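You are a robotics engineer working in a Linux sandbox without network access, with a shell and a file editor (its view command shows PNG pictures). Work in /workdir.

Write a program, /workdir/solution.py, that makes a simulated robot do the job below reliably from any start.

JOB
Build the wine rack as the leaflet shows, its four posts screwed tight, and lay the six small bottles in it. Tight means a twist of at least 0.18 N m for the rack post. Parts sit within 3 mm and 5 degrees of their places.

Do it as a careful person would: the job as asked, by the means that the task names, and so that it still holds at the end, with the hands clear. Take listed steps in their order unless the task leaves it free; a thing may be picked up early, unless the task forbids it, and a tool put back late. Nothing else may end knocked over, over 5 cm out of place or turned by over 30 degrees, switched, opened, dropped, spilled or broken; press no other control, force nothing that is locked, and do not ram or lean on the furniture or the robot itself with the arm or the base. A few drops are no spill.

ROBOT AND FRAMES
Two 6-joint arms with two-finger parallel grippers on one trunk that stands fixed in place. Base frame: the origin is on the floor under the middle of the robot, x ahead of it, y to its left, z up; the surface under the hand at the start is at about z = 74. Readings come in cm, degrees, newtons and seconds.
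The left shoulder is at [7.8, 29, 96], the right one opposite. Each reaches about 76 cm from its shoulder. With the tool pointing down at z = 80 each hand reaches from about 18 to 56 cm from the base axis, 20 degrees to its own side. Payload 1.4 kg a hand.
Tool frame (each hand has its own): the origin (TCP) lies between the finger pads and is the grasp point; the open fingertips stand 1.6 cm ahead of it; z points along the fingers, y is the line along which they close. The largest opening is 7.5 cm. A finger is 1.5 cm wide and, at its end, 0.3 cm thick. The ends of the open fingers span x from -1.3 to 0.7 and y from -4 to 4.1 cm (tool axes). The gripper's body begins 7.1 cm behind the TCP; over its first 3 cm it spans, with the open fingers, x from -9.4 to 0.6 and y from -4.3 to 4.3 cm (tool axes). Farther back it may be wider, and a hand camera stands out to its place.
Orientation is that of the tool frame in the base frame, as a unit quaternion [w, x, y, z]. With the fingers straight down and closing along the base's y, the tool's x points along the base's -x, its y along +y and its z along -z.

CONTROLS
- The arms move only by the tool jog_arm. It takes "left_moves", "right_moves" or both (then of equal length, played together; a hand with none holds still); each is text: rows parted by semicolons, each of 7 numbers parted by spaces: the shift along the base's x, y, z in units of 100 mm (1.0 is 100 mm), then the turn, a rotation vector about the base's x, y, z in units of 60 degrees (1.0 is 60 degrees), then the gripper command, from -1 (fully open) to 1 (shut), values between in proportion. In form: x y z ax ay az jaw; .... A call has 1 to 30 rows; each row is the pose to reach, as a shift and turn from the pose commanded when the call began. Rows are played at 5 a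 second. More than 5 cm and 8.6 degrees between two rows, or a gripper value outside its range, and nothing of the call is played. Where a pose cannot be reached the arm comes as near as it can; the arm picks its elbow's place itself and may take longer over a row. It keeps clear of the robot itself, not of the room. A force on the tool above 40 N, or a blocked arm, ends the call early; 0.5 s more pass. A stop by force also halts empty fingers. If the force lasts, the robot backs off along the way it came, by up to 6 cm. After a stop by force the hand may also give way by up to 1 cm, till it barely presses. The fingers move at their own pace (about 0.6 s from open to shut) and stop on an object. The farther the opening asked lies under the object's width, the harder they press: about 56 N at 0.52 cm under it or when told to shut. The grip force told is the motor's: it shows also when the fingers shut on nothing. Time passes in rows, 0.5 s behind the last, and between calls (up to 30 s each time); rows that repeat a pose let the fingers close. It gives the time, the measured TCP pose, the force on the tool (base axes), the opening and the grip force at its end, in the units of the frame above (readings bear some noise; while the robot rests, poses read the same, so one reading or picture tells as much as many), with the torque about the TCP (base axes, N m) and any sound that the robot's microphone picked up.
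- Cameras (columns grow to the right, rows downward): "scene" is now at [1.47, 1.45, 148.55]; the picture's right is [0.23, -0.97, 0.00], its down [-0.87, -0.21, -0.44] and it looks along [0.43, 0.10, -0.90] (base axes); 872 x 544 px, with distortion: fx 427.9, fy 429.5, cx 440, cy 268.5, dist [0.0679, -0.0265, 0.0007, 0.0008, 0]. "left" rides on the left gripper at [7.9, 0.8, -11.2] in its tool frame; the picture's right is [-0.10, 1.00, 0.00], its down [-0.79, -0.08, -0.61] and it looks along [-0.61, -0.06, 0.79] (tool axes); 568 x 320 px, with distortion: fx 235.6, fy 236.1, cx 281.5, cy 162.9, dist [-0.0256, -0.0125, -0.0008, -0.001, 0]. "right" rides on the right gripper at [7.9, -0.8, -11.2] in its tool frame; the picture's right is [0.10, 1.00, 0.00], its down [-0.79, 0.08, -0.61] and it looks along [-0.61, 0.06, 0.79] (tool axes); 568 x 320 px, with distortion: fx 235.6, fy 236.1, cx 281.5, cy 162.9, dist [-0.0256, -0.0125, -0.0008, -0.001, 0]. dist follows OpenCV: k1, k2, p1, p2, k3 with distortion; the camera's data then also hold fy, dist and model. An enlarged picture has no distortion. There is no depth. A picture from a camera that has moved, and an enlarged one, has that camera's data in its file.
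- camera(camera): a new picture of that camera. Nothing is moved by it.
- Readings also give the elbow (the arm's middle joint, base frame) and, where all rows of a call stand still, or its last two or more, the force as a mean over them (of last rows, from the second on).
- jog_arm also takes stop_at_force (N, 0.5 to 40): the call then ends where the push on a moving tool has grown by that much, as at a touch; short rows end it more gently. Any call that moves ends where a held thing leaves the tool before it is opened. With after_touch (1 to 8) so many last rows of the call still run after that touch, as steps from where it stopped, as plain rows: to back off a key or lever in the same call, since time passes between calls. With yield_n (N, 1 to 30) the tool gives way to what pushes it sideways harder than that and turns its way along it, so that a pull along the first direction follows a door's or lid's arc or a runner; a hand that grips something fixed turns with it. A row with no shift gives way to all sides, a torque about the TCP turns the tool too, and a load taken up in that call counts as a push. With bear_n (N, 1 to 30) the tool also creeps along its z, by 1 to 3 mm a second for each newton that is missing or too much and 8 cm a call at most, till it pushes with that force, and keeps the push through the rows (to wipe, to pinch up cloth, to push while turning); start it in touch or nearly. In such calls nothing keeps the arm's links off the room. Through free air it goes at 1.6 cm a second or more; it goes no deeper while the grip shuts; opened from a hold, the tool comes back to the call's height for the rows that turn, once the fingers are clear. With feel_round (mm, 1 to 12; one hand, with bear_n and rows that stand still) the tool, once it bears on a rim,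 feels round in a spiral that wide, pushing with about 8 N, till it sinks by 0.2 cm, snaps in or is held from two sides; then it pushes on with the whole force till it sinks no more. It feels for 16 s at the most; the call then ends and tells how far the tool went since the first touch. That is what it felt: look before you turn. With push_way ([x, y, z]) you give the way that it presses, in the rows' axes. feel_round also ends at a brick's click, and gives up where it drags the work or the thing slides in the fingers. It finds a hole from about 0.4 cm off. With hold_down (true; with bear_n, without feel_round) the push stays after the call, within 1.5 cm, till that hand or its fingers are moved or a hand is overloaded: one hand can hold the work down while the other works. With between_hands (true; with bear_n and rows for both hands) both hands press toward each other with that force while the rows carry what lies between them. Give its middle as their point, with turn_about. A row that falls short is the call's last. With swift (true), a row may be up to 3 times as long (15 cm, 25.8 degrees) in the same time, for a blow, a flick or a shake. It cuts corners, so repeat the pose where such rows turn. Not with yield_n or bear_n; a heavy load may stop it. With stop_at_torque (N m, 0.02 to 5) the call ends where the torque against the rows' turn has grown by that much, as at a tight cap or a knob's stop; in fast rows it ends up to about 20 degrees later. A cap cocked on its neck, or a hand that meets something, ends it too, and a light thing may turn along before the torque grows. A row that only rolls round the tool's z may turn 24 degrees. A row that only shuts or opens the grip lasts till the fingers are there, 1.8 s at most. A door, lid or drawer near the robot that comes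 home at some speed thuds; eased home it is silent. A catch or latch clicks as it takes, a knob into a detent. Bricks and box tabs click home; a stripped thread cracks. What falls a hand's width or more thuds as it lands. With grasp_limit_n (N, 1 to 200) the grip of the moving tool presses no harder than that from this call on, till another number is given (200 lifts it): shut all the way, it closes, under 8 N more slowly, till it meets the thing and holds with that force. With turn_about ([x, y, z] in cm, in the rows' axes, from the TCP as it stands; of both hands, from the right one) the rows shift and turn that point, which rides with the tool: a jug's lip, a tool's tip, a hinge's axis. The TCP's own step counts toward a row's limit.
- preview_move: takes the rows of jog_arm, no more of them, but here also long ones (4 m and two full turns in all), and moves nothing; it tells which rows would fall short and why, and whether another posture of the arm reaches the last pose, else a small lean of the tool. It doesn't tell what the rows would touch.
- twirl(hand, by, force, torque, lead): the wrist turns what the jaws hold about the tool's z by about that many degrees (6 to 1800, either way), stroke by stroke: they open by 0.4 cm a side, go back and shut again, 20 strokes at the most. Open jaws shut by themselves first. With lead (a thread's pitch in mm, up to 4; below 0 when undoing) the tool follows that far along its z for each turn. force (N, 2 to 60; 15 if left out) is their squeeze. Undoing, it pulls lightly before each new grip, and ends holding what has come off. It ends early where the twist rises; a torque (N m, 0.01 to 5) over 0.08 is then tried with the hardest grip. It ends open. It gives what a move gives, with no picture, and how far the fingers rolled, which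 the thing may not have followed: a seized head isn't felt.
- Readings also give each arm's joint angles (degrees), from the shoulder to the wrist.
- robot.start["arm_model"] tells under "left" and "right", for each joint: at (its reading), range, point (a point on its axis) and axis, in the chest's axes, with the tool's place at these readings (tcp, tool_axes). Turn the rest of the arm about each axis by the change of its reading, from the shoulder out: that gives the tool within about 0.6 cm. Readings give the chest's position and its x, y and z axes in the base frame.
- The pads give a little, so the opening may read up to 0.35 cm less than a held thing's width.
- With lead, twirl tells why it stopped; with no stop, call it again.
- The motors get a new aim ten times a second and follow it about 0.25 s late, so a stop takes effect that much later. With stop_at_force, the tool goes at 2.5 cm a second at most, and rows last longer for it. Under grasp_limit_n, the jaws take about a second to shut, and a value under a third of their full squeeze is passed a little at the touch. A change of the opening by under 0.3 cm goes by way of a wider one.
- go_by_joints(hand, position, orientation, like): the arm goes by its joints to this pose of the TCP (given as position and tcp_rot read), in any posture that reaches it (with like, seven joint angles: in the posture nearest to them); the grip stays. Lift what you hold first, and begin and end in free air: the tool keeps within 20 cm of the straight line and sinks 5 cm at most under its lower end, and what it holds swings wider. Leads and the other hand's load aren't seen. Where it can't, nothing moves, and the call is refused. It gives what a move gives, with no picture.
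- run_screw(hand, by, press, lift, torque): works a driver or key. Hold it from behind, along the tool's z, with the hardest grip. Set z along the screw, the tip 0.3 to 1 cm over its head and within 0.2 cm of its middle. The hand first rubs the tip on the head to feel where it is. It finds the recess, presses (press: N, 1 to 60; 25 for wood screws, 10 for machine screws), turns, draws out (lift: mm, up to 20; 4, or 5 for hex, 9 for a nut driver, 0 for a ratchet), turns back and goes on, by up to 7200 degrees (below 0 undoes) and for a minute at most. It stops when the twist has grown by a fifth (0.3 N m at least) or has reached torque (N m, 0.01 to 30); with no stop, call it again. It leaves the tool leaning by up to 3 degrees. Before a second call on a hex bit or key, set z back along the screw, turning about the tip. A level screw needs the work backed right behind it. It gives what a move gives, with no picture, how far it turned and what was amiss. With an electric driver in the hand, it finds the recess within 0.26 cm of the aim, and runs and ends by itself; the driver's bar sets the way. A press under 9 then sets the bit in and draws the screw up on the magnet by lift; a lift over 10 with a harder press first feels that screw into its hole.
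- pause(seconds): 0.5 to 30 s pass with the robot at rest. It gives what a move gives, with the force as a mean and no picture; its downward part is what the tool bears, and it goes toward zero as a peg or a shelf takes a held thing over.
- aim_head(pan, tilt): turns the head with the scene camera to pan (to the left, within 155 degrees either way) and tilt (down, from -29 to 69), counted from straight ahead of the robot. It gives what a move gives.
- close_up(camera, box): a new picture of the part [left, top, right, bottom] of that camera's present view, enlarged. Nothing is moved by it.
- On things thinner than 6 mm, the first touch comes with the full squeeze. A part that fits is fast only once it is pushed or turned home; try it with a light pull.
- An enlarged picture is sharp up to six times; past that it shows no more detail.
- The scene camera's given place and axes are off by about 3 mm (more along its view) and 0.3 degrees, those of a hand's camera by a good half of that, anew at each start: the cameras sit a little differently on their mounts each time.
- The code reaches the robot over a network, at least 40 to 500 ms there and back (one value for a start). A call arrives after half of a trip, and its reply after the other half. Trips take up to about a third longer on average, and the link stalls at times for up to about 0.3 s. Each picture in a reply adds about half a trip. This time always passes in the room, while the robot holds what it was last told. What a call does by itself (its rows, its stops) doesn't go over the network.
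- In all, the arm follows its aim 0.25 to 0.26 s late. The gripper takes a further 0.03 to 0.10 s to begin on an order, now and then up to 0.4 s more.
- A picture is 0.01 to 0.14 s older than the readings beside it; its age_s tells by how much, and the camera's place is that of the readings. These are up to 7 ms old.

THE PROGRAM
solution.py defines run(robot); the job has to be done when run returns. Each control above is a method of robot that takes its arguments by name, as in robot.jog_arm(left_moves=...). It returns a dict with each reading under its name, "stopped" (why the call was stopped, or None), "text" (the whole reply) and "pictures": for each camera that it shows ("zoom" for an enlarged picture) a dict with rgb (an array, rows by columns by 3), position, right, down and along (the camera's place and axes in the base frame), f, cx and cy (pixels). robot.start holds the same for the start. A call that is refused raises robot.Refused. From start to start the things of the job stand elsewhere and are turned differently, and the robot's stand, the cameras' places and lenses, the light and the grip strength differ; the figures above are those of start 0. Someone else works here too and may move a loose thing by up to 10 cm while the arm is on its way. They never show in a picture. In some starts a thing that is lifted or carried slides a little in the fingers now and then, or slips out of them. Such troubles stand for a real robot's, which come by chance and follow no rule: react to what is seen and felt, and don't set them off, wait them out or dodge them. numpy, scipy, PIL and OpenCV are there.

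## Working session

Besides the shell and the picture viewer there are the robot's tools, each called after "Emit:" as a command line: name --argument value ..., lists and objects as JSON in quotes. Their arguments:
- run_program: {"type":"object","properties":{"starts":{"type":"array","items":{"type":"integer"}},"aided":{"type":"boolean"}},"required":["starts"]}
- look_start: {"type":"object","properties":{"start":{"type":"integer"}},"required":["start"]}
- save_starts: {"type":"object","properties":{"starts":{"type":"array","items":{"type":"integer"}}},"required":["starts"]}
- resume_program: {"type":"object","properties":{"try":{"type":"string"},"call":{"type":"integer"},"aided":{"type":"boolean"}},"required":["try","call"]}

Start 0 reads:
t: 0.0
left_position: [30.29, 14.53, 95.91]
left_tcp_rot: [0.008, 0.009, 1.0, 0.003]
left_contact_force: [0.1, -0.2, -0.5]
left_torque: [0.05, 0.01, 0.0]
left_width: 7.5
left_finger_force: 0.2
left_joint angles: [28.9, 11.4, 0.0, 96.6, 71.4, 90.8, 27.9]
left_elbow: [12.31, 26.48, 121.9]
right_position: [30.96, -12.15, 96.05]
right_tcp_rot: [0.002, -0.004, 1.0, 0.012]
right_contact_force: [0.1, 0.5, -0.7]
right_torque: [0.01, 0.01, 0.0]
right_width: 7.5
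right_finger_force: 0.0
right_joint angles: [30.8, 15.0, 0.0, 92.0, 72.2, 88.8, 30.3]
right_elbow: [13.59, -25.49, 121.5]
chest position: [0.01, -0.01, 96.0]
chest axes: [[1.0, 0.0004, 0.0], [-0.0004, 1.0, 0.0], [0.0, 0.0, 1.0]]
head pan, tilt: [13.4, 63.6]
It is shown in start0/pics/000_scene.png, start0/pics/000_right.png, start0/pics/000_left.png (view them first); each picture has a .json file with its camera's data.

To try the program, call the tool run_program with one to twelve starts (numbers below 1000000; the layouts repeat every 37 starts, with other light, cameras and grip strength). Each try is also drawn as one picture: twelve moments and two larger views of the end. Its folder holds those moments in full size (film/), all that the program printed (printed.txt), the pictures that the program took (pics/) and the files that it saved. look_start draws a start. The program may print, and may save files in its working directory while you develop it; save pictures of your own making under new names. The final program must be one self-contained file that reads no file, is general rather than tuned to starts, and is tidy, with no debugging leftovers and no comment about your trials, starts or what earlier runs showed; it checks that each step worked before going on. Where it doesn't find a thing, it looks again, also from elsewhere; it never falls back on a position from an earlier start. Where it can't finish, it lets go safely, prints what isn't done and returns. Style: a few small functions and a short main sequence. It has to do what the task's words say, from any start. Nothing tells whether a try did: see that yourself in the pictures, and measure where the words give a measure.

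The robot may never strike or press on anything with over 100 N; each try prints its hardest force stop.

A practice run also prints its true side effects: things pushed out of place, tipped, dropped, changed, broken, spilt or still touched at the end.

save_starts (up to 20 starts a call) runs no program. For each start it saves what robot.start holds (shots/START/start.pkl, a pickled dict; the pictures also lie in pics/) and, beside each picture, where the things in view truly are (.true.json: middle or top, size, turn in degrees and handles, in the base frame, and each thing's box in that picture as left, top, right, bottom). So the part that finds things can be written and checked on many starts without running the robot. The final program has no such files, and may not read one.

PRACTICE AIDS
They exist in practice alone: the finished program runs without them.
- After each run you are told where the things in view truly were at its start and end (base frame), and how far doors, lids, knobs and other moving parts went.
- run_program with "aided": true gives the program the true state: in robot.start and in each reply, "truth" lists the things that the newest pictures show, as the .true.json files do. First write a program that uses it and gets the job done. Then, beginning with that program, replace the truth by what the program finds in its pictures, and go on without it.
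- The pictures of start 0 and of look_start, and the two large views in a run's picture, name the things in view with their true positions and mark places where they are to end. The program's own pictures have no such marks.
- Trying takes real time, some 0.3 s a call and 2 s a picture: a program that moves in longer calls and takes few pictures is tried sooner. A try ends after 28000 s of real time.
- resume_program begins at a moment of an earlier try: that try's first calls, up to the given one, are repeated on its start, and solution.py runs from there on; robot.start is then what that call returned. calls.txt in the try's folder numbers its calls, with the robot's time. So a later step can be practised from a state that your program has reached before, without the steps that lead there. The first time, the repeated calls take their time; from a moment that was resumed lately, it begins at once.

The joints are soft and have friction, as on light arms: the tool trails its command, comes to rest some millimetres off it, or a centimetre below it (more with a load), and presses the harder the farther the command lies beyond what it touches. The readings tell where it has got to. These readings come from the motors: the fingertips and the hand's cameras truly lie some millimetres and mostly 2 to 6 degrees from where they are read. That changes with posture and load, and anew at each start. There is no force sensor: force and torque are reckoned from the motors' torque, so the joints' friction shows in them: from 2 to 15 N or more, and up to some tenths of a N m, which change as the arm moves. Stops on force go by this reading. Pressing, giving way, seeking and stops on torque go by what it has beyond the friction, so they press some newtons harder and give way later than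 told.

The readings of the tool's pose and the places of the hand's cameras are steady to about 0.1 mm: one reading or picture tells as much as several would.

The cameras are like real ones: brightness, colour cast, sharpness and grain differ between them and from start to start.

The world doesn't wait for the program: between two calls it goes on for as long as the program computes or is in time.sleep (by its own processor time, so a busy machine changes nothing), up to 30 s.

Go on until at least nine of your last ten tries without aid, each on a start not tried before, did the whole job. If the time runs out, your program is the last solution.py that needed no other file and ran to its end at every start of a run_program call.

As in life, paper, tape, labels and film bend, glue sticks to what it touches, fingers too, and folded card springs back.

```bash
cd /workdir; ls -laR . | head -50; cat start0/pics/*.json; nproc; free -g; python3 -V
```

```text
.:
total 16
drwxr-xr-x  4 agent agent 4096 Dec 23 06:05 .
drwxr-xr-x 22 root  root  4096 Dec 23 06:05 ..
drwxr-xr-x  2 agent agent 4096 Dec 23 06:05 pics
drwxr-xr-x  3 agent agent 4096 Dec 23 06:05 start0

./pics:
total 8
drwxr-xr-x 2 agent agent 4096 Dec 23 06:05 .
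drwxr-xr-x 4 agent agent 4096 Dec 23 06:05 ..

./start0:
total 12
drwxr-xr-x 3 agent agent 4096 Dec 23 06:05 .
drwxr-xr-x 4 agent agent 4096 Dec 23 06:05 ..
drwxr-xr-x 2 agent agent 4096 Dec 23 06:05 pics

./start0/pics:
total 1160
drwxr-xr-x 2 agent agent   4096 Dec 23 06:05 .
drwxr-xr-x 3 agent agent   4096 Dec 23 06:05 ..
-rw-r--r-- 1 agent agent    275 Jan  1  1970 000_left.json
-rw-r--r-- 1 agent agent 251224 Jan  1  1970 000_left.png
-rw-r--r-- 1 agent agent    277 Jan  1  1970 000_right.json
-rw-r--r-- 1 agent agent 282826 Jan  1  1970 000_right.png
-rw-r--r-- 1 agent agent    271 Jan  1  1970 000_scene.json
-rw-r--r-- 1 agent agent 625282 Jan  1  1970 000_scene.png
{"position": [22.23, 15.37, 107.05], "right": [0.1149, 0.9933, 0.0078], "down": [0.7753, -0.0945, 0.6245], "along": [0.621, -0.0657, -0.781], "f": 235.6, "cx": 281.5, "cy": 162.9, "fy": 236.1, "dist": [-0.0256, -0.0125, -0.0008, -0.001, 0], "model": "radial", "age_s": 0.033}{"position": [23.03, -13.34, 107.22], "right": [-0.1057, 0.9941, 0.0242], "down": [0.7842, 0.0684, 0.6169], "along": [0.6116, 0.0842, -0.7868], "f": 235.6, "cx": 281.5, "cy": 162.9, "fy": 236.1, "dist": [-0.0256, -0.0125, -0.0008, -0.001, 0], "model": "radial", "age_s": 0.023}{"position": [1.47, 1.45, 148.55], "right": [0.2329, -0.9725, 0.0], "down": [-0.871, -0.2086, -0.4449], "along": [0.4326, 0.1036, -0.8956], "f": 427.9, "cx": 440.0, "cy": 268.5, "fy": 429.5, "dist": [0.0679, -0.0265, 0.0007, 0.0008, 0], "model": "radial", "age_s": 0.038}2
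               total        used        free      shared  buff/cache   available
Mem:               3           0           3           0           0           3
Swap:              0           0           0
Python 3.13.15
```

View /workdir/start0/pics/000_scene.png

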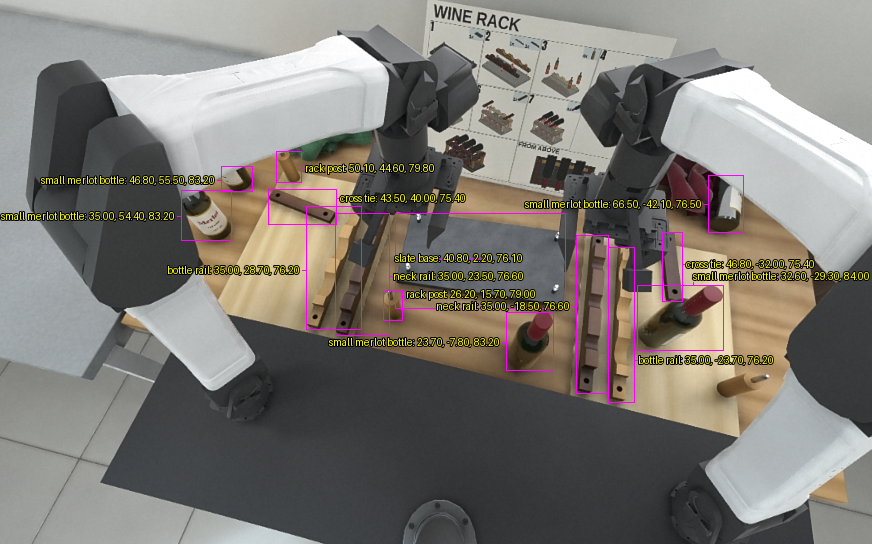

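View /workdir/start0/pics/000_right.png

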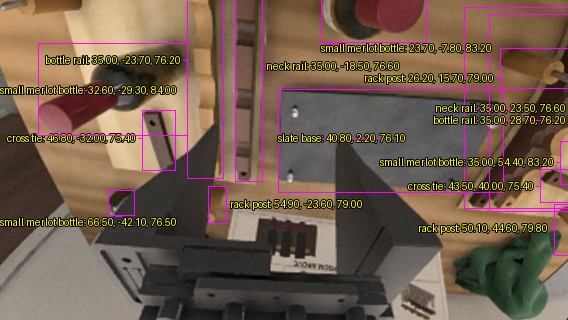

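View /workdir/start0/pics/000_left.png

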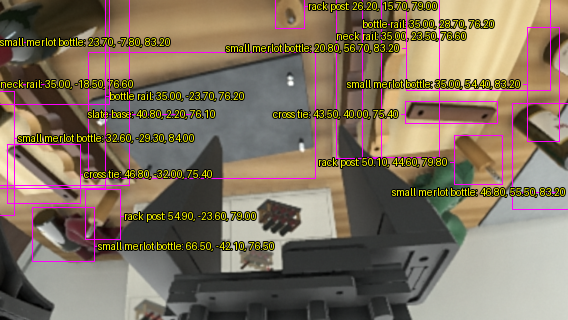

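Emit:
save_starts --starts '[0,1,2,3,4,5,6,7,8,9,10,11,12,13,14,15,16,17,18,19]'

```text
shots/0: start.pkl, pics/000_scene.true.json, pics/000_right.true.json, pics/000_left.true.json
shots/1: start.pkl, pics/000_scene.true.json, pics/000_right.true.json, pics/000_left.true.json
shots/2: start.pkl, pics/000_scene.true.json, pics/000_right.true.json, pics/000_left.true.json
shots/3: start.pkl, pics/000_scene.true.json, pics/000_right.true.json, pics/000_left.true.json
shots/4: start.pkl, pics/000_scene.true.json, pics/000_right.true.json, pics/000_left.true.json
shots/5: start.pkl, pics/000_scene.true.json, pics/000_right.true.json, pics/000_left.true.json
shots/6: start.pkl, pics/000_scene.true.json, pics/000_right.true.json, pics/000_left.true.json
shots/7: start.pkl, pics/000_scene.true.json, pics/000_right.true.json, pics/000_left.true.json
shots/8: start.pkl, pics/000_scene.true.json, pics/000_right.true.json, pics/000_left.true.json
shots/9: start.pkl, pics/000_scene.true.json, pics/000_right.true.json, pics/000_left.true.json
shots/10: start.pkl, pics/000_scene.true.json, pics/000_right.true.json, pics/000_left.true.json
shots/11: start.pkl, pics/000_scene.true.json, pics/000_right.true.json, pics/000_left.true.json
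shots/12: start.pkl, pics/000_scene.true.json, pics/000_right.true.json, pics/000_left.true.json
shots/13: start.pkl, pics/000_scene.true.json, pics/000_right.true.json, pics/000_left.true.json
shots/14: start.pkl, pics/000_scene.true.json, pics/000_right.true.json, pics/000_left.true.json
shots/15: start.pkl, pics/000_scene.true.json, pics/000_right.true.json, pics/000_left.true.json
shots/16: start.pkl, pics/000_scene.true.json, pics/000_right.true.json, pics/000_left.true.json
shots/17: start.pkl, pics/000_scene.true.json, pics/000_right.true.json, pics/000_left.true.json
shots/18: start.pkl, pics/000_scene.true.json, pics/000_right.true.json, pics/000_left.true.json
shots/19: start.pkl, pics/000_scene.true.json, pics/000_right.true.json, pics/000_left.true.json
```

Emit:
look_start --start 1

```text
t: 0.0
left_position: [34.71, 19.15, 95.95]
left_tcp_rot: [0.007, 0.005, 1.0, 0.0]
left_contact_force: [0.6, -0.8, -0.6]
left_torque: [0.01, 0.01, 0.0]
left_width: 7.5
left_finger_force: 0.0
left_joint angles: [18.4, 16.2, 0.0, 90.6, 72.5, 90.3, 17.7]
left_elbow: [14.91, 27.11, 121.41]
right_position: [27.67, -43.82, 95.71]
right_tcp_rot: [-0.017, 0.008, 1.0, 0.0]
right_contact_force: [-0.1, -0.2, 0.2]
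right_torque: [-0.06, 0.04, 0.0]
right_width: 7.5
right_finger_force: 0.1
right_joint angles: [-27.6, 6.9, 0.0, 102.8, 72.0, 90.9, -26.7]
right_elbow: [10.59, -32.4, 122.19]
chest position: [0.0, -0.01, 96.01]
chest axes: [[1.0, 0.0004, 0.0], [-0.0004, 1.0, 0.0], [0.0, 0.0, 1.0]]
head pan, tilt: [6.0, 56.0]
pictures: runs/002_start1/pics/000_scene.png, runs/002_start1/pics/000_right.png, runs/002_start1/pics/000_left.png
```

View /workdir/runs/002_start1/pics/000_scene.png

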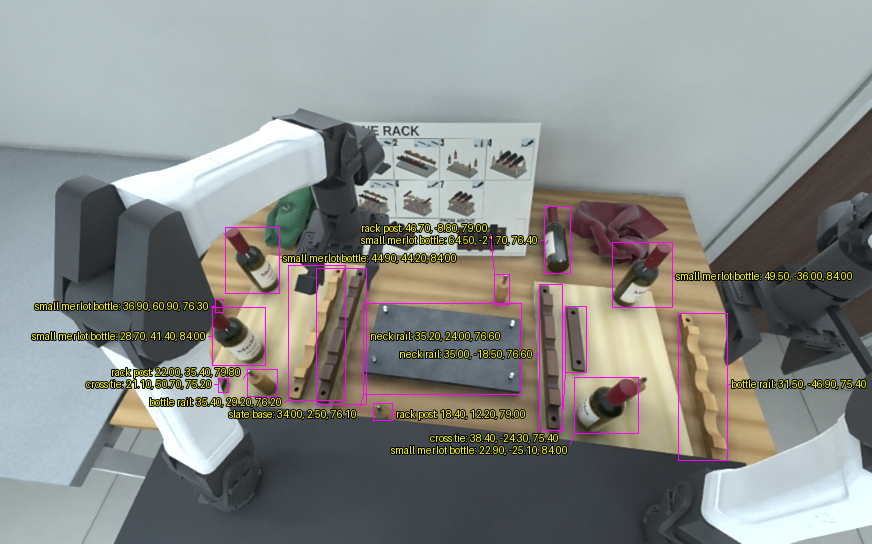

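```bash
cd /workdir; ls shots/0/pics; cat shots/0/pics/000_scene.true.json; python3 -c "
import pickle
d=pickle.load(open('shots/0/start.pkl','rb'))
for k,v in d.items():
    if k!='pictures': print(k,repr(v))
for k,v in d['pictures'].items():
    print(k,{a:(b if a!='rgb' else b.shape) for a,b in v.items()})
"; pip list 2>/dev/null
```

```text
000_left.json
000_left.png
000_left.true.json
000_right.json
000_right.png
000_right.true.json
000_scene.json
000_scene.png
000_scene.true.json
{"time_s": 0.0, "things": [{"name": "slate base", "centre": [40.8, 2.2, 76.1], "size": [31.0, 15.6, 4.2], "yaw": -86.0, "tilt": 0, "foot_top_z": [74.0, 78.2], "box": [395, 213, 565, 308]}, {"name": "neck rail", "centre": [35.0, 23.5, 76.6], "size": [30.0, 2.0, 3.7], "yaw": 0.0, "tilt": 0, "foot_top_z": [74.8, 78.5], "box": [335, 213, 389, 335]}, {"name": "bottle rail", "centre": [35.0, 28.7, 76.2], "size": [30.0, 2.0, 2.8], "yaw": 0.0, "tilt": 0, "foot_top_z": [74.8, 77.6], "box": [306, 206, 361, 329]}, {"name": "cross tie", "centre": [43.5, 40.0, 75.4], "size": [14.0, 2.4, 1.2], "yaw": -100.0, "tilt": 0, "foot_top_z": [74.8, 76.0], "box": [268, 189, 336, 224]}, {"name": "small merlot bottle", "centre": [20.8, 56.7, 83.2], "size": [5.0, 5.0, 18.5], "yaw": -153.0, "tilt": 0, "foot_top_z": [74.0, 92.5]}, {"name": "small merlot bottle", "centre": [35.0, 54.4, 83.2], "size": [5.0, 5.0, 18.5], "yaw": -32.0, "tilt": 0, "foot_top_z": [74.0, 92.5], "box": [181, 190, 231, 240]}, {"name": "small merlot bottle", "centre": [46.8, 55.5, 83.2], "size": [5.0, 5.0, 18.5], "yaw": -107.0, "tilt": 0, "foot_top_z": [74.0, 92.5], "box": [221, 166, 252, 191]}, {"name": "neck rail", "centre": [35.0, -18.5, 76.6], "size": [30.0, 2.0, 3.7], "yaw": 0.0, "tilt": 0, "foot_top_z": [74.8, 78.5], "box": [576, 235, 608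, 393]}, {"name": "bottle rail", "centre": [35.0, -23.7, 76.2], "size": [30.0, 2.0, 2.8], "yaw": 0.0, "tilt": 0, "foot_top_z": [74.8, 77.6], "box": [608, 247, 634, 402]}, {"name": "cross tie", "centre": [46.8, -32.0, 75.4], "size": [14.0, 2.4, 1.2], "yaw": 6.0, "tilt": 0, "foot_top_z": [74.8, 76.0], "box": [662, 232, 682, 301]}, {"name": "small merlot bottle", "centre": [23.7, -7.8, 83.2], "size": [5.0, 5.0, 18.5], "yaw": 61.0, "tilt": 0, "foot_top_z": [74.0, 92.5], "box": [506, 312, 553, 370]}, {"name": "small merlot bottle", "centre": [32.6, -29.3, 84.0], "size": [5.0, 5.0, 18.5], "yaw": -3.0, "tilt": 0, "foot_top_z": [74.8, 93.3], "box": [637, 285, 723, 350]}, {"name": "small merlot bottle", "centre": [66.5, -42.1, 76.5], "size": [5.0, 5.0, 18.5], "yaw": -96.0, "tilt": 90, "foot_top_z": [73.3, 79.8], "box": [708, 175, 743, 232]}, {"name": "rack post", "centre": [50.1, 44.6, 79.8], "size": [2.6, 2.6, 10.1], "yaw": -158.0, "tilt": 0, "foot_top_z": [74.8, 84.9], "box": [276, 151, 301, 182]}, {"name": "rack post", "centre": [26.2, 15.7, 79.0], "size": [2.6, 2.6, 10.1], "yaw": -132.0, "tilt": 0, "foot_top_z": [74.0, 84.1], "box": [383, 290, 402, 320]}, {"name": "rack post", "centre": [54.9, -23.6, 79.0], "size": [2.6, 2.6, 10.1], "yaw": -76.0, "tilt": 0, "foot_top_z": [74.0, 84.1]}]}stopped None
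text 't: 0.0\nleft_position: [30.29, 14.53, 95.91]\nleft_tcp_rot: [0.008, 0.009, 1.0, 0.003]\nleft_contact_force: [0.1, -0.2, -0.5]\nleft_torque: [0.05, 0.01, 0.0]\nleft_width: 7.5\nleft_finger_force: 0.2\nleft_joint angles: [28.9, 11.4, 0.0, 96.6, 71.4, 90.8, 27.9]\nleft_elbow: [12.31, 26.48, 121.9]\nright_position: [30.96, -12.15, 96.05]\nright_tcp_rot: [0.002, -0.004, 1.0, 0.012]\nright_contact_force: [0.1, 0.5, -0.7]\nright_torque: [0.01, 0.01, 0.0]\nright_width: 7.5\nright_finger_force: 0.0\nright_joint angles: [30.8, 15.0, 0.0, 92.0, 72.2, 88.8, 30.3]\nright_elbow: [13.59, -25.49, 121.5]\nchest position: [0.01, -0.01, 96.0]\nchest axes: [[1.0, 0.0004, 0.0], [-0.0004, 1.0, 0.0], [0.0, 0.0, 1.0]]\nhead pan, tilt: [13.4, 63.6]'
t 0.0
left_position [30.29, 14.53, 95.91]
left_tcp_rot [0.008, 0.009, 1.0, 0.003]
left_contact_force [0.1, -0.2, -0.5]
left_torque [0.05, 0.01, 0.0]
left_width 7.5
left_finger_force 0.2
left_joint angles [28.9, 11.4, 0.0, 96.6, 71.4, 90.8, 27.9]
left_elbow [12.31, 26.48, 121.9]
right_position [30.96, -12.15, 96.05]
right_tcp_rot [0.002, -0.004, 1.0, 0.012]
right_contact_force [0.1, 0.5, -0.7]
right_torque [0.01, 0.01, 0.0]
right_width 7.5
right_finger_force 0.0
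right_joint angles [30.8, 15.0, 0.0, 92.0, 72.2, 88.8, 30.3]
right_elbow [13.59, -25.49, 121.5]
chest position [0.01, -0.01, 96.0]
chest axes [[1.0, 0.0004, 0.0], [-0.0004, 1.0, 0.0], [0.0, 0.0, 1.0]]
head pan, tilt [13.4, 63.6]
arm_model {'left': {'at': [28.86, 11.44, 0.0, 96.58, 71.4, 90.76, 27.88], 'range': [[-148.0, 173.0], [-88.0, 118.0], [0.0, 0.0], [2.0, 175.0], [-88.0, 88.0], [2.0, 178.0], [-118.0, 118.0]], 'point': [[6.0, 30.0, -4.09], [7.75, 29.03, 0.0], [7.75, 29.03, 0.0], [12.33, 26.51, 25.88], [34.36, 14.36, 24.01], [37.89, 12.42, 16.65], [34.49, 14.35, 13.08]], 'axis': [[0.0, 0.0, -1.0], [0.4827, 0.8758, 0.0], [0.0, 0.0, 0.0], [0.4827, 0.8758, 0.0], [0.4827, 0.8758, 0.0], [0.8757, -0.4827, 0.0102], [-0.0154, -0.0068, 0.9999]], 'slides': [False, False, False, False, False, False, False], 'tcp': [30.29, 14.52, -0.09], 'tool_axes': [[-0.9997, 0.0171, -0.0153], [0.017, 0.9998, 0.007], [0.0154, 0.0068, -0.9999]]}, 'right': {'at': [30.79, 14.98, 0.0, 91.99, 72.16, 88.83, 30.31], 'range': [[-148.0, 173.0], [-88.0, 118.0], [0.0, 0.0], [2.0, 175.0], [-88.0, 88.0], [2.0, 178.0], [-118.0, 118.0]], 'point': [[6.0, -30.0, -4.09], [7.72, -28.97, 0.0], [7.72, -28.97, 0.0], [13.58, -25.48, 25.5], [35.21, -12.59, 24.09], [38.7, -10.51, 16.75], [35.32, -12.44, 13.16]], 'axis': [[0.0, 0.0, 1.0], [-0.5119, 0.859, 0.0], [0.0, 0.0, 0.0], [-0.5119, 0.859, 0.0], [-0.5119, 0.859, 0.0], [-0.8589, -0.5119, -0.0151], [0.0025, 0.0253, -0.9997]], 'slides': [False, False, False, False, False, False, False], 'tcp': [30.95, -12.15, 0.05], 'tool_axes': [[-1.0, -0.0085, -0.0027], [-0.0086, 0.9996, 0.0253], [0.0025, 0.0253, -0.9997]]}}
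scene {'position': array([  1.47,   1.45, 148.55]), 'right': array([ 0.2329, -0.9725,  0.    ]), 'down': array([-0.871 , -0.2086, -0.4449]), 'along': array([ 0.4326,  0.1036, -0.8956]), 'f': 427.9, 'cx': 440.0, 'cy': 268.5, 'fy': 429.5, 'dist': array([ 0.0679, -0.0265,  0.0007,  0.0008,  0.    ]), 'model': 'radial', 'age_s': 0.038, 'rgb': (544, 872, 3)}
right {'position': array([ 23.03, -13.34, 107.22]), 'right': array([-0.1057,  0.9941,  0.0242]), 'down': array([0.7842, 0.0684, 0.6169]), 'along': array([ 0.6116,  0.0842, -0.7868]), 'f': 235.6, 'cx': 281.5, 'cy': 162.9, 'fy': 236.1, 'dist': array([-0.0256, -0.0125, -0.0008, -0.001 ,  0.    ]), 'model': 'radial', 'age_s': 0.023, 'rgb': (320, 568, 3)}
left {'position': array([ 22.23,  15.37, 107.05]), 'right': array([0.1149, 0.9933, 0.0078]), 'down': array([ 0.7753, -0.0945,  0.6245]), 'along': array([ 0.621 , -0.0657, -0.781 ]), 'f': 235.6, 'cx': 281.5, 'cy': 162.9, 'fy': 236.1, 'dist': array([-0.0256, -0.0125, -0.0008, -0.001 ,  0.    ]), 'model': 'radial', 'age_s': 0.033, 'rgb': (320, 568, 3)}
```

Emit:
save_starts --starts '[20,21,22,23,24,25,26,27,28,29,30,31,32,33,34,35,36]'

```text
shots/20: start.pkl, pics/000_scene.true.json, pics/000_right.true.json, pics/000_left.true.json
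shots/21: start.pkl, pics/000_scene.true.json, pics/000_right.true.json, pics/000_left.true.json
shots/22: start.pkl, pics/000_scene.true.json, pics/000_right.true.json, pics/000_left.true.json
shots/23: start.pkl, pics/000_scene.true.json, pics/000_right.true.json, pics/000_left.true.json
shots/24: start.pkl, pics/000_scene.true.json, pics/000_right.true.json, pics/000_left.true.json
shots/25: start.pkl, pics/000_scene.true.json, pics/000_right.true.json, pics/000_left.true.json
shots/26: start.pkl, pics/000_scene.true.json, pics/000_right.true.json, pics/000_left.true.json
shots/27: start.pkl, pics/000_scene.true.json, pics/000_right.true.json, pics/000_left.true.json
shots/28: start.pkl, pics/000_scene.true.json, pics/000_right.true.json, pics/000_left.true.json
start 29: the simulator could not run this start; take another
shots/30: start.pkl, pics/000_scene.true.json, pics/000_right.true.json, pics/000_left.true.json
shots/31: start.pkl, pics/000_scene.true.json, pics/000_right.true.json, pics/000_left.true.json
shots/32: start.pkl, pics/000_scene.true.json, pics/000_right.true.json, pics/000_left.true.json
shots/33: start.pkl, pics/000_scene.true.json, pics/000_right.true.json, pics/000_left.true.json
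shots/34: start.pkl, pics/000_scene.true.json, pics/000_right.true.json, pics/000_left.true.json
shots/35: start.pkl, pics/000_scene.true.json, pics/000_right.true.json, pics/000_left.true.json
shots/36: start.pkl, pics/000_scene.true.json, pics/000_right.true.json, pics/000_left.true.json
```

```bash
cd /workdir; cat > solution.py <<'EOF'
import numpy as np
from PIL import Image
def run(robot):
    s=robot.start
    print(s.keys())
    print(s.get('truth'))
    r=robot.go_by_joints(hand='left',position=[20,48,108],orientation=[0,0,1,0])
    print(r['text'])
    r=robot.go_by_joints(hand='right',position=[20,-48,108],orientation=[0,0,1,0])
    print(r['text'])
    r=robot.aim_head(pan=0,tilt=56)
    print(r['text'])
    print(r['pictures'].keys())
    r=robot.close_up(camera='scene',box=[300,100,560,262])
    print(r['text'])
    r=robot.close_up(camera='scene',box=[300,110,430,192])
    r=robot.close_up(camera='scene',box=[400,110,530,192])
    r=robot.close_up(camera='scene',box=[300,170,430,252])
    r=robot.close_up(camera='scene',box=[400,170,530,252])
    r=robot.close_up(camera='scene',box=[300,280,560,442])
    r=robot.close_up(camera='scene',box=[150,250,410,412])
    r=robot.close_up(camera='scene',box=[480,250,740,412])
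    print({k:v for k,v in r['pictures']['zoom'].items() if k!='rgb'}, r['pictures']['zoom']['rgb'].shape)
EOF
python3 - <<'EOF'
import json,glob
for s in range(37):
    try:
        T={}
        for c in ['scene','left','right']:
            for t in json.load(open(f'/workdir/shots/{s}/pics/000_{c}.true.json'))['things']:
                T[(t['name'],tuple(t['centre']))]=t
    except Exception as e:
        print(s,e);continue
    print('start',s,len(T))
    if s<8:
      for k in sorted(T):
        t=T[k];print('   ',t['name'],t['centre'],t['yaw'],t['tilt'],t['foot_top_z'])
EOF
```

```text
start 0 16
    bottle rail [35.0, -23.7, 76.2] 0.0 0 [74.8, 77.6]
    bottle rail [35.0, 28.7, 76.2] 0.0 0 [74.8, 77.6]
    cross tie [43.5, 40.0, 75.4] -100.0 0 [74.8, 76.0]
    cross tie [46.8, -32.0, 75.4] 6.0 0 [74.8, 76.0]
    neck rail [35.0, -18.5, 76.6] 0.0 0 [74.8, 78.5]
    neck rail [35.0, 23.5, 76.6] 0.0 0 [74.8, 78.5]
    rack post [26.2, 15.7, 79.0] -132.0 0 [74.0, 84.1]
    rack post [50.1, 44.6, 79.8] -158.0 0 [74.8, 84.9]
    rack post [54.9, -23.6, 79.0] -76.0 0 [74.0, 84.1]
    slate base [40.8, 2.2, 76.1] -86.0 0 [74.0, 78.2]
    small merlot bottle [20.8, 56.7, 83.2] -153.0 0 [74.0, 92.5]
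    small merlot bottle [23.7, -7.8, 83.2] 61.0 0 [74.0, 92.5]
    small merlot bottle [32.6, -29.3, 84.0] -3.0 0 [74.8, 93.3]
    small merlot bottle [35.0, 54.4, 83.2] -32.0 0 [74.0, 92.5]
    small merlot bottle [46.8, 55.5, 83.2] -107.0 0 [74.0, 92.5]
    small merlot bottle [66.5, -42.1, 76.5] -96.0 90 [73.3, 79.8]
start 1 16
    bottle rail [31.5, -46.9, 75.4] 176.0 0 [74.0, 76.8]
    bottle rail [35.4, 29.2, 76.2] -2.0 0 [74.8, 77.6]
    cross tie [21.1, 50.7, 75.2] -85.0 5 [74.0, 76.4]
    cross tie [38.4, -24.3, 75.4] -180.0 0 [74.8, 76.0]
    neck rail [35.0, -18.5, 76.6] 0.0 0 [74.8, 78.5]
    neck rail [35.2, 24.0, 76.6] -2.0 0 [74.8, 78.5]
    rack post [18.4, 12.2, 79.0] 10.0 0 [74.0, 84.1]
    rack post [22.0, 35.4, 79.8] 86.0 0 [74.8, 84.9]
    rack post [46.7, -8.8, 79.0] 79.0 0 [74.0, 84.1]
    slate base [34.0, 2.5, 76.1] -91.0 0 [74.0, 78.2]
    small merlot bottle [22.9, -25.1, 84.0] 164.0 0 [74.8, 93.3]
    small merlot bottle [28.7, 41.4, 84.0] -22.0 0 [74.8, 93.3]
    small merlot bottle [36.9, 60.9, 76.3] -179.0 91 [73.4, 79.3]
    small merlot bottle [44.9, 44.2, 84.0] 1.0 0 [74.8, 93.3]
    small merlot bottle [49.5, -36.0, 84.0] -59.0 0 [74.8, 93.3]
    small merlot bottle [64.5, -21.7, 76.4] 88.0 91 [73.2, 79.6]
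start 2 16
    bottle rail [45.0, -33.7, 76.2] 0.0 0 [74.8, 77.6]
    bottle rail [45.0, 18.7, 76.2] 0.0 0 [74.8, 77.6]
    cross tie [44.0, 5.1, 74.6] -168.0 0 [74.0, 75.2]
    cross tie [60.9, -43.5, 75.4] -16.0 0 [74.8, 76.0]
    neck rail [42.2, -54.3, 75.9] 179.0 0 [74.0, 77.7]
    neck rail [45.0, 13.5, 76.6] 0.0 0 [74.8, 78.5]
    rack post [38.3, -29.7, 79.8] 73.0 0 [74.8, 84.9]
    rack post [46.8, 27.3, 79.8] 46.0 0 [74.8, 84.9]
    rack post [51.5, 34.9, 79.8] 45.0 0 [74.8, 84.9]
    slate base [45.0, -9.9, 76.1] 167.0 0 [74.0, 78.2]
    small merlot bottle [30.5, -46.0, 84.0] 25.0 0 [74.8, 93.3]
    small merlot bottle [31.7, 49.1, 76.4] 5.0 91 [73.4, 79.3]
    small merlot bottle [45.5, -48.3, 84.0] -88.0 0 [74.8, 93.3]
    small merlot bottle [46.2, 42.3, 83.2] 56.0 0 [74.0, 92.5]
    small merlot bottle [58.5, 41.4, 83.2] -17.0 0 [74.0, 92.5]
    small merlot bottle [61.1, -65.4, 76.3] 178.0 91 [73.4, 79.3]
start 3 16
    bottle rail [35.0, -38.7, 76.2] 0.0 0 [74.8, 77.6]
    bottle rail [35.9, 13.6, 76.2] 0.0 0 [74.8, 77.6]
    cross tie [43.5, -44.5, 75.4] 0.0 0 [74.8, 76.0]
    cross tie [44.4, 19.3, 75.4] 0.0 0 [74.8, 76.0]
    neck rail [35.9, 8.4, 76.6] 0.0 0 [74.8, 78.5]
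    neck rail [42.4, -63.6, 75.9] 165.0 0 [74.0, 77.7]
    rack post [26.2, -54.6, 79.8] -122.0 0 [74.8, 84.9]
    rack post [27.2, 26.4, 79.8] -147.0 0 [74.8, 84.9]
    rack post [37.4, 40.8, 79.0] 90.0 0 [74.0, 84.1]
    slate base [38.0, -12.1, 76.1] -88.0 0 [74.0, 78.2]
    small merlot bottle [19.4, -51.5, 84.0] -91.0 0 [74.8, 93.3]
    small merlot bottle [20.1, 23.9, 84.0] -104.0 0 [74.8, 93.3]
    small merlot bottle [26.3, 40.7, 83.2] -94.0 0 [74.0, 92.5]
    small merlot bottle [27.8, -14.0, 76.4] 175.0 91 [73.5, 79.3]
    small merlot bottle [40.4, 30.8, 84.0] -112.0 0 [74.8, 93.3]
    small merlot bottle [66.0, -50.5, 76.7] 135.0 88 [73.9, 79.6]
start 4 16
    bottle rail [42.9, 23.1, 76.2] -2.0 0 [74.8, 77.6]
    bottle rail [45.0, -28.7, 76.2] 0.0 0 [74.8, 77.6]
    cross tie [47.2, -38.9, 75.4] 83.0 0 [74.8, 76.0]
    cross tie [53.9, 31.6, 75.4] 177.0 0 [74.8, 76.0]
    neck rail [42.8, 17.9, 76.6] -2.0 0 [74.8, 78.5]
    neck rail [45.0, -23.5, 76.6] 0.0 0 [74.8, 78.5]
    rack post [35.5, 27.8, 79.8] -171.0 0 [74.8, 84.9]
    rack post [56.8, 46.0, 79.0] -149.0 0 [74.0, 84.1]
    rack post [60.5, -50.9, 79.0] 110.0 0 [74.0, 84.1]
    slate base [43.7, -3.5, 76.1] 44.0 0 [74.0, 78.2]
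    small merlot bottle [31.1, 48.3, 83.2] -153.0 0 [74.0, 92.5]
    small merlot bottle [34.8, 38.0, 84.0] 39.0 0 [74.8, 93.3]
    small merlot bottle [35.4, -46.6, 84.0] -156.0 0 [74.8, 93.3]
    small merlot bottle [43.4, -51.9, 83.2] 2.0 0 [74.0, 92.5]
    small merlot bottle [45.5, 45.2, 83.2] 132.0 0 [74.0, 92.5]
    small merlot bottle [61.1, -40.8, 84.0] 19.0 0 [74.8, 93.3]
start 5 16
    bottle rail [35.0, -38.7, 76.2] 0.0 0 [74.8, 77.6]
    bottle rail [35.0, 13.7, 76.2] 0.0 0 [74.8, 77.6]
    cross tie [25.5, -56.7, 75.4] -111.0 0 [74.8, 76.0]
    cross tie [43.5, 19.5, 75.4] 0.0 0 [74.8, 76.0]
    neck rail [35.0, -33.5, 76.6] 0.0 0 [74.8, 78.5]
    neck rail [35.0, 8.5, 76.6] 0.0 0 [74.8, 78.5]
    rack post [25.6, 27.2, 79.8] 172.0 0 [74.8, 84.9]
    rack post [36.6, 38.0, 79.0] -100.0 0 [74.0, 84.1]
    rack post [57.4, -39.6, 79.0] -112.0 0 [74.0, 84.1]
    slate base [37.5, -12.5, 76.1] -90.0 0 [74.0, 78.2]
    small merlot bottle [22.7, -2.8, 83.2] -172.0 0 [74.0, 92.5]
    small merlot bottle [29.3, 40.8, 83.2] -130.0 0 [74.0, 92.5]
    small merlot bottle [39.9, 25.1, 84.0] 109.0 0 [74.8, 93.3]
    small merlot bottle [43.6, -61.9, 83.2] 21.0 0 [74.0, 92.5]
    small merlot bottle [45.9, -50.0, 84.0] 26.0 0 [74.8, 93.3]
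    small merlot bottle [50.5, -26.6, 83.2] 72.0 0 [74.0, 92.5]
start 6 16
    bottle rail [40.0, -23.7, 76.2] 0.0 0 [74.8, 77.6]
    bottle rail [40.0, 28.7, 76.2] 0.0 0 [74.8, 77.6]
    cross tie [54.5, 46.5, 75.4] -89.0 0 [74.8, 76.0]
    cross tie [56.2, -36.7, 75.4] 83.0 0 [74.8, 76.0]
    neck rail [24.4, 1.9, 75.9] 92.0 0 [74.0, 77.7]
    neck rail [40.9, 24.8, 76.6] -178.0 0 [74.8, 78.5]
    rack post [35.3, 42.4, 79.8] 18.0 0 [74.8, 84.9]
    rack post [48.8, 33.4, 79.8] 167.0 0 [74.8, 84.9]
    rack post [50.6, -48.8, 79.0] -91.0 0 [74.0, 84.1]
    slate base [45.2, 3.3, 76.1] -93.0 0 [74.0, 78.2]
    small merlot bottle [25.4, 54.4, 83.2] 114.0 0 [74.0, 92.5]
    small merlot bottle [27.7, -46.9, 83.2] 112.0 0 [74.0, 92.5]
    small merlot bottle [33.5, 51.0, 83.2] -161.0 0 [74.0, 92.5]
    small merlot bottle [38.2, -29.9, 84.0] -74.0 0 [74.8, 93.3]
    small merlot bottle [45.8, 55.2, 83.2] -151.0 0 [74.0, 92.5]
    small merlot bottle [49.4, -36.4, 84.0] -23.0 0 [74.8, 93.3]
start 7 16
    bottle rail [38.3, -43.0, 76.2] -4.0 0 [74.8, 77.6]
    bottle rail [40.7, 24.9, 76.2] 2.0 0 [74.8, 77.6]
    cross tie [48.5, -34.5, 75.4] 0.0 0 [74.8, 76.0]
    cross tie [49.0, 31.0, 75.4] 2.0 0 [74.8, 76.0]
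    neck rail [40.0, -23.5, 76.6] 0.0 0 [74.8, 78.5]
    neck rail [40.9, 19.7, 76.6] 2.0 0 [74.8, 78.5]
    rack post [28.7, 4.5, 79.0] 0.0 0 [74.0, 84.1]
    rack post [33.9, -17.3, 79.0] 59.0 0 [74.0, 84.1]
    rack post [34.1, 4.2, 79.0] 153.0 0 [74.0, 84.1]
    slate base [49.7, -2.1, 76.1] -96.0 0 [74.0, 78.2]
    small merlot bottle [26.3, -15.8, 83.2] -1.0 0 [74.0, 92.5]
    small merlot bottle [27.6, -52.4, 83.2] -92.0 0 [74.0, 92.5]
    small merlot bottle [28.7, 37.4, 84.0] -95.0 0 [74.8, 93.3]
    small merlot bottle [36.8, 35.6, 77.1] 112.0 91 [74.2, 80.1]
    small merlot bottle [40.8, -50.7, 83.2] -166.0 0 [74.0, 92.5]
    small merlot bottle [43.5, 43.4, 84.0] -116.0 0 [74.8, 93.3]
start 8 16
start 9 16
start 10 16
start 11 16
start 12 16
start 13 16
start 14 16
start 15 16
start 16 16
start 17 16
start 18 16
start 19 16
start 20 16
start 21 16
start 22 16
start 23 16
start 24 16
start 25 16
start 26 16
start 27 16
start 28 16
29 [Errno 2] No such file or directory: '/workdir/shots/29/pics/000_scene.true.json'
start 30 16
start 31 16
start 32 16
start 33 16
start 34 16
start 35 16
start 36 16
```

Emit:
run_program --starts '[1]' --aided true

```text
start 1: the program crashed; ended at 0 s after 1 calls; force stops 0; side effects: none; picture: runs/004_start1/film.png
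truly, at the start (base frame, cm): slate base middle [34.0, 2.5, 76.1], turned -91.0 degrees; neck rail middle [35.2, 24.0, 76.6], turned -2.0 degrees; bottle rail middle [35.4, 29.2, 76.2], turned -2.0 degrees; cross tie middle [21.1, 50.7, 75.2], turned -85.0 degrees; small merlot bottle middle [28.7, 41.4, 84.0], turned -22.0 degrees; small merlot bottle middle [36.9, 60.9, 76.3], turned -179.0 degrees; small merlot bottle middle [44.9, 44.2, 84.0], turned 1.0 degrees; neck rail middle [35.0, -18.5, 76.6], turned 0.0 degrees; bottle rail middle [31.5, -46.9, 75.4], turned 176.0 degrees; cross tie middle [38.4, -24.3, 75.4], turned -180.0 degrees; small merlot bottle middle [22.9, -25.1, 84.0], turned 164.0 degrees; small merlot bottle middle [64.5, -21.7, 76.4], turned 88.0 degrees; small merlot bottle middle [49.5, -36.0, 84.0], turned -59.0 degrees; rack post middle [22.0, 35.4, 79.8], turned 86.0 degrees; rack post middle [18.4, 12.2, 79.0], turned 10.0 degrees; rack post middle [46.7, -8.8, 79.0], turned 79.0 degrees
truly, at the end (base frame, cm): slate base middle [34.0, 2.5, 76.1], turned -91.0 degrees; neck rail middle [35.2, 24.0, 76.6], turned -2.0 degrees; bottle rail middle [35.4, 29.2, 76.2], turned -2.0 degrees; cross tie middle [21.1, 50.7, 75.2], turned -85.0 degrees; small merlot bottle middle [28.7, 41.4, 84.0], turned -22.0 degrees; small merlot bottle middle [36.9, 60.9, 76.3], turned -179.0 degrees; small merlot bottle middle [44.9, 44.2, 84.0], turned 1.0 degrees; neck rail middle [35.0, -18.5, 76.6], turned 0.0 degrees; bottle rail middle [31.5, -46.9, 75.4], turned 176.0 degrees; cross tie middle [38.4, -24.3, 75.4], turned -180.0 degrees; small merlot bottle middle [22.9, -25.1, 84.0], turned 164.0 degrees; small merlot bottle middle [64.5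, -21.7, 76.4], turned 88.0 degrees; small merlot bottle middle [49.5, -36.0, 84.0], turned -59.0 degrees; rack post middle [22.0, 35.4, 79.8], turned 86.0 degrees; rack post middle [18.4, 12.2, 79.0], turned 10.0 degrees; rack post middle [46.7, -8.8, 79.0], turned 79.0 degrees
, 'centre': [35.4, 29.2, 76.2], 'size': [30.0, 2.0, 2.8], 'yaw': -2.0, 'tilt': 0, 'foot_top_z': [74.8, 77.6]}, {'name': 'cross tie', 'centre': [21.1, 50.7, 75.2], 'size': [14.0, 2.4, 1.2], 'yaw': -85.0, 'tilt': 5, 'foot_top_z': [74.0, 76.4]}, {'name': 'small merlot bottle', 'centre': [28.7, 41.4, 84.0], 'size': [5.0, 5.0, 18.5], 'yaw': -22.0, 'tilt': 0, 'foot_top_z': [74.8, 93.3]}, {'name': 'small merlot bottle', 'centre': [36.9, 60.9, 76.3], 'size': [5.0, 5.0, 18.5], 'yaw': -179.0, 'tilt': 91, 'foot_top_z': [73.4, 79.3]}, {'name': 'small merlot bottle', 'centre': [44.9, 44.2, 84.0], 'size': [5.0, 5.0, 18.5], 'yaw': 1.0, 'tilt': 0, 'foot_top_z': [74.8, 93.3]}, {'name': 'neck rail', 'centre': [35.0, -18.5, 76.6], 'size': [30.0, 2.0, 3.7], 'yaw': 0.0, 'tilt': 0, 'foot_top_z': [74.8, 78.5]}, {'name': 'bottle rail', 'centre': [31.5, -46.9, 75.4], 'size': [30.0, 2.0, 2.8], 'yaw': 176.0, 'tilt': 0, 'foot_top_z': [74.0, 76.8]}, {'name': 'cross tie', 'centre': [38.4, -24.3, 75.4], 'size': [14.0, 2.4, 1.2], 'yaw': -180.0, 'tilt': 0, 'foot_top_z': [74.8, 76.0]}, {'name': 'small merlot bottle', 'centre': [22.9, -25.1, 84.0], 'size': [5.0, 5.0, 18.5], 'yaw': 164.0, 'tilt': 0, 'foot_top_z': [74.8, 93.3]}, {'name': 'small merlot bottle', 'centre': [64.5, -21.7, 76.4], 'size': [5.0, 5.0, 18.5], 'yaw': 88.0, 'tilt': 91, 'foot_top_z': [73.2, 79.6]}, {'name': 'small merlot bottle', 'centre': [49.5, -36.0, 84.0], 'size': [5.0, 5.0, 18.5], 'yaw': -59.0, 'tilt': 0, 'foot_top_z': [74.8, 93.3]}, {'name': 'rack post', 'centre':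 [22.0, 35.4, 79.8], 'size': [2.6, 2.6, 10.1], 'yaw': 86.0, 'tilt': 0, 'foot_top_z': [74.8, 84.9]}, {'name': 'rack post', 'centre': [18.4, 12.2, 79.0], 'size': [2.6, 2.6, 10.1], 'yaw': 10.0, 'tilt': 0, 'foot_top_z': [74.0, 84.1]}, {'name': 'rack post', 'centre': [46.7, -8.8, 79.0], 'size': [2.6, 2.6, 10.1], 'yaw': 79.0, 'tilt': 0, 'foot_top_z': [74.0, 84.1]}]
Traceback (most recent call last):
  File "solution.py", line 7, in run
    r=robot.go_by_joints(hand='left',position=[20,48,108],orientation=[0,0,1,0])
Refused: it found no way there; nothing moved
```

```bash
cd /workdir; ls runs/004_start1; cat runs/004_start1/calls.txt; cat > solution.py <<'EOF'
import numpy as np
from PIL import Image
def run(robot):
    s=robot.start
    L=np.array([22,45,104])-np.array(s['left_position'])
    R=np.array([22,-45,104])-np.array(s['right_position'])
    def rows(d):
        return ';'.join(' '.join('%.4f'%v for v in list(d*k/12/10)+[0,0,0,-1]) for k in range(1,13))
    r=robot.preview_move(left_moves=rows(L),right_moves=rows(R))
    print(r)
    r=robot.jog_arm(left_moves=rows(L),right_moves=rows(R))
    print(r['text'], r['pictures'].keys())
    r=robot.aim_head(pan=0,tilt=56)
    print(r['text'])
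    print(r['pictures'].keys())
    r=robot.close_up(camera='scene',box=[280,100,540,262])
    print(r['text'])
    r=robot.close_up(camera='scene',box=[280,110,410,192])
    r=robot.close_up(camera='scene',box=[380,110,510,192])
    r=robot.close_up(camera='scene',box=[280,170,410,252])
    r=robot.close_up(camera='scene',box=[380,170,510,252])
    r=robot.close_up(camera='scene',box=[280,280,540,442])
    r=robot.close_up(camera='scene',box=[150,250,410,412])
    r=robot.close_up(camera='scene',box=[480,250,740,412])
    print({k:v for k,v in r['pictures']['zoom'].items() if k!='rgb'}, r['pictures']['zoom']['rgb'].shape)
EOF
```

```text
film
film.png
pics
printed.txt
solution.pycat: runs/004_start1/calls.txt: No such file or directory
```

Emit:
run_program --starts '[1]'

```text
start 1: the program ran to its end; ended at 5 s after 11 calls; force stops 0; side effects: none; picture: runs/005_start1/film.png
truly, at the start (base frame, cm): slate base middle [34.0, 2.5, 76.1], turned -91.0 degrees; neck rail middle [35.2, 24.0, 76.6], turned -2.0 degrees; bottle rail middle [35.4, 29.2, 76.2], turned -2.0 degrees; cross tie middle [21.1, 50.7, 75.2], turned -85.0 degrees; small merlot bottle middle [28.7, 41.4, 84.0], turned -22.0 degrees; small merlot bottle middle [36.9, 60.9, 76.3], turned -179.0 degrees; small merlot bottle middle [44.9, 44.2, 84.0], turned 1.0 degrees; neck rail middle [35.0, -18.5, 76.6], turned 0.0 degrees; bottle rail middle [31.5, -46.9, 75.4], turned 176.0 degrees; cross tie middle [38.4, -24.3, 75.4], turned -180.0 degrees; small merlot bottle middle [22.9, -25.1, 84.0], turned 164.0 degrees; small merlot bottle middle [64.5, -21.7, 76.4], turned 88.0 degrees; small merlot bottle middle [49.5, -36.0, 84.0], turned -59.0 degrees; rack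 post middle [22.0, 35.4, 79.8], turned 86.0 degrees; rack post middle [18.4, 12.2, 79.0], turned 10.0 degrees; rack post middle [46.7, -8.8, 79.0], turned 79.0 degrees
truly, at the end (base frame, cm): slate base middle [34.0, 2.5, 76.1], turned -91.0 degrees; neck rail middle [35.2, 24.0, 76.6], turned -2.0 degrees; bottle rail middle [35.4, 29.2, 76.2], turned -2.0 degrees; cross tie middle [21.1, 50.7, 75.2], turned -85.0 degrees; small merlot bottle middle [28.7, 41.4, 84.0], turned -22.0 degrees; small merlot bottle middle [36.9, 60.9, 76.3], turned -179.0 degrees; small merlot bottle middle [44.9, 44.2, 84.0], turned 1.0 degrees; neck rail middle [35.0, -18.5, 76.6], turned 0.0 degrees; bottle rail middle [31.5, -46.9, 75.4], turned 176.0 degrees; cross tie middle [38.4, -24.3, 75.4], turned -180.0 degrees; small merlot bottle middle [22.9, -25.1, 84.0], turned 164.0 degrees; small merlot bottle middle [64.5, -21.7, 76.4], turned 88.0 degrees; small merlot bottle middle [49.5, -36.0, 84.0], turned -59.0 degrees; rack post middle [22.0, 35.4, 79.8], turned 86.0 degrees; rack post middle [18.4, 12.2, 79.0], turned 10.0 degrees; rack post middle [46.7, -8.8, 79.0], turned 79.0 degrees
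der); short by 0.8 cm and 0.0 degrees; no clear posture reaches the last pose from here; it does with the tool turned by [15.0, 0.0, 0.0] degrees about the base axes)', 'right hand would fall short': 'row 11, 12 (row 11: joint 4 at its end (1 is at the shoulder); short by 0.4 cm and 0.0 degrees; no clear posture reaches the last pose from here; it does with the tool turned by [-15.0, 0.0, 1.0] degrees about the base axes)', 'pictures': {}}
t: 2.9
left_position: [23.15, 43.08, 102.61]
left_tcp_rot: [-0.002, -0.009, 1.0, 0.007]
left_contact_force: [-0.8, -1.4, -3.6]
left_torque: [0.11, -0.07, 0.05]
left_width: 7.5
left_finger_force: 0.0
left_joint angles: [-30.9, -3.7, 0.0, 97.7, 85.7, 90.8, -29.9]
left_elbow: [6.31, 30.21, 122.3]
right_position: [22.95, -44.74, 101.89]
right_tcp_rot: [-0.028, 0.012, 1.0, 0.007]
right_contact_force: [0.9, 0.5, -3.8]
right_torque: [-0.06, -0.06, -0.07]
right_width: 7.5
right_finger_force: 0.0
right_joint angles: [-34.1, 0.6, 0.0, 95.7, 86.7, 91.1, -32.7]
right_elbow: [7.9, -31.31, 122.38]
right hand out of reach, approached as far as the arm can: row 11 (row 11: joint 4 at its end (1 is at the shoulder); short by 0.5 cm and 0.0 degrees)
left joints allow a turn about the tool's z of: [50.0, -130.0]
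right joints allow a turn about the tool's z of: [120.0, -40.0]
chest position: [0.0, -0.01, 96.01]
chest axes: [[1.0, 0.0, 0.0], [0.0, 1.0, 0.0], [0.0, 0.0, 1.0]]
head pan, tilt: [6.0, 56.0] dict_keys([])
t: 4.1
left_position: [23.05, 43.07, 102.61]
left_tcp_rot: [-0.002, 0.001, 1.0, 0.004]
left_contact_force: [-0.8, -1.5, -3.9]
left_torque: [0.12, -0.05, 0.02]
left_width: 7.5
left_finger_force: 0.0
left_joint angles: [-30.9, -3.7, 0.0, 97.7, 86.1, 90.6, -31.1]
left_elbow: [6.31, 30.21, 122.3]
right_position: [22.92, -44.73, 101.92]
right_tcp_rot: [-0.028, 0.011, 1.0, 0.007]
right_contact_force: [1.1, 0.3, -3.5]
right_torque: [-0.07, -0.06, -0.07]
right_width: 7.5
right_finger_force: 0.0
right_joint angles: [-34.1, 0.6, 0.0, 95.7, 86.9, 91.1, -32.7]
right_elbow: [7.9, -31.31, 122.38]
chest position: [0.0, -0.01, 96.01]
chest axes: [[1.0, 0.0, 0.0], [0.0, 1.0, 0.0], [0.0, 0.0, 1.0]]
head pan, tilt: [0.0, 56.0]
dict_keys([])
3.38 times; it has an f, cx and cy of its own
{'position': array([  2.5 ,  -0.  , 149.44]), 'right': array([ 2.e-04, -1.e+00,  0.e+00]), 'down': array([-8.290e-01, -2.000e-04, -5.593e-01]), 'along': array([ 5.593e-01,  1.000e-04, -8.290e-01]), 'f': 1289.3, 'cx': -126.6, 'cy': 62.7, 'age_s': 0.028} (545, 872, 3)
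```

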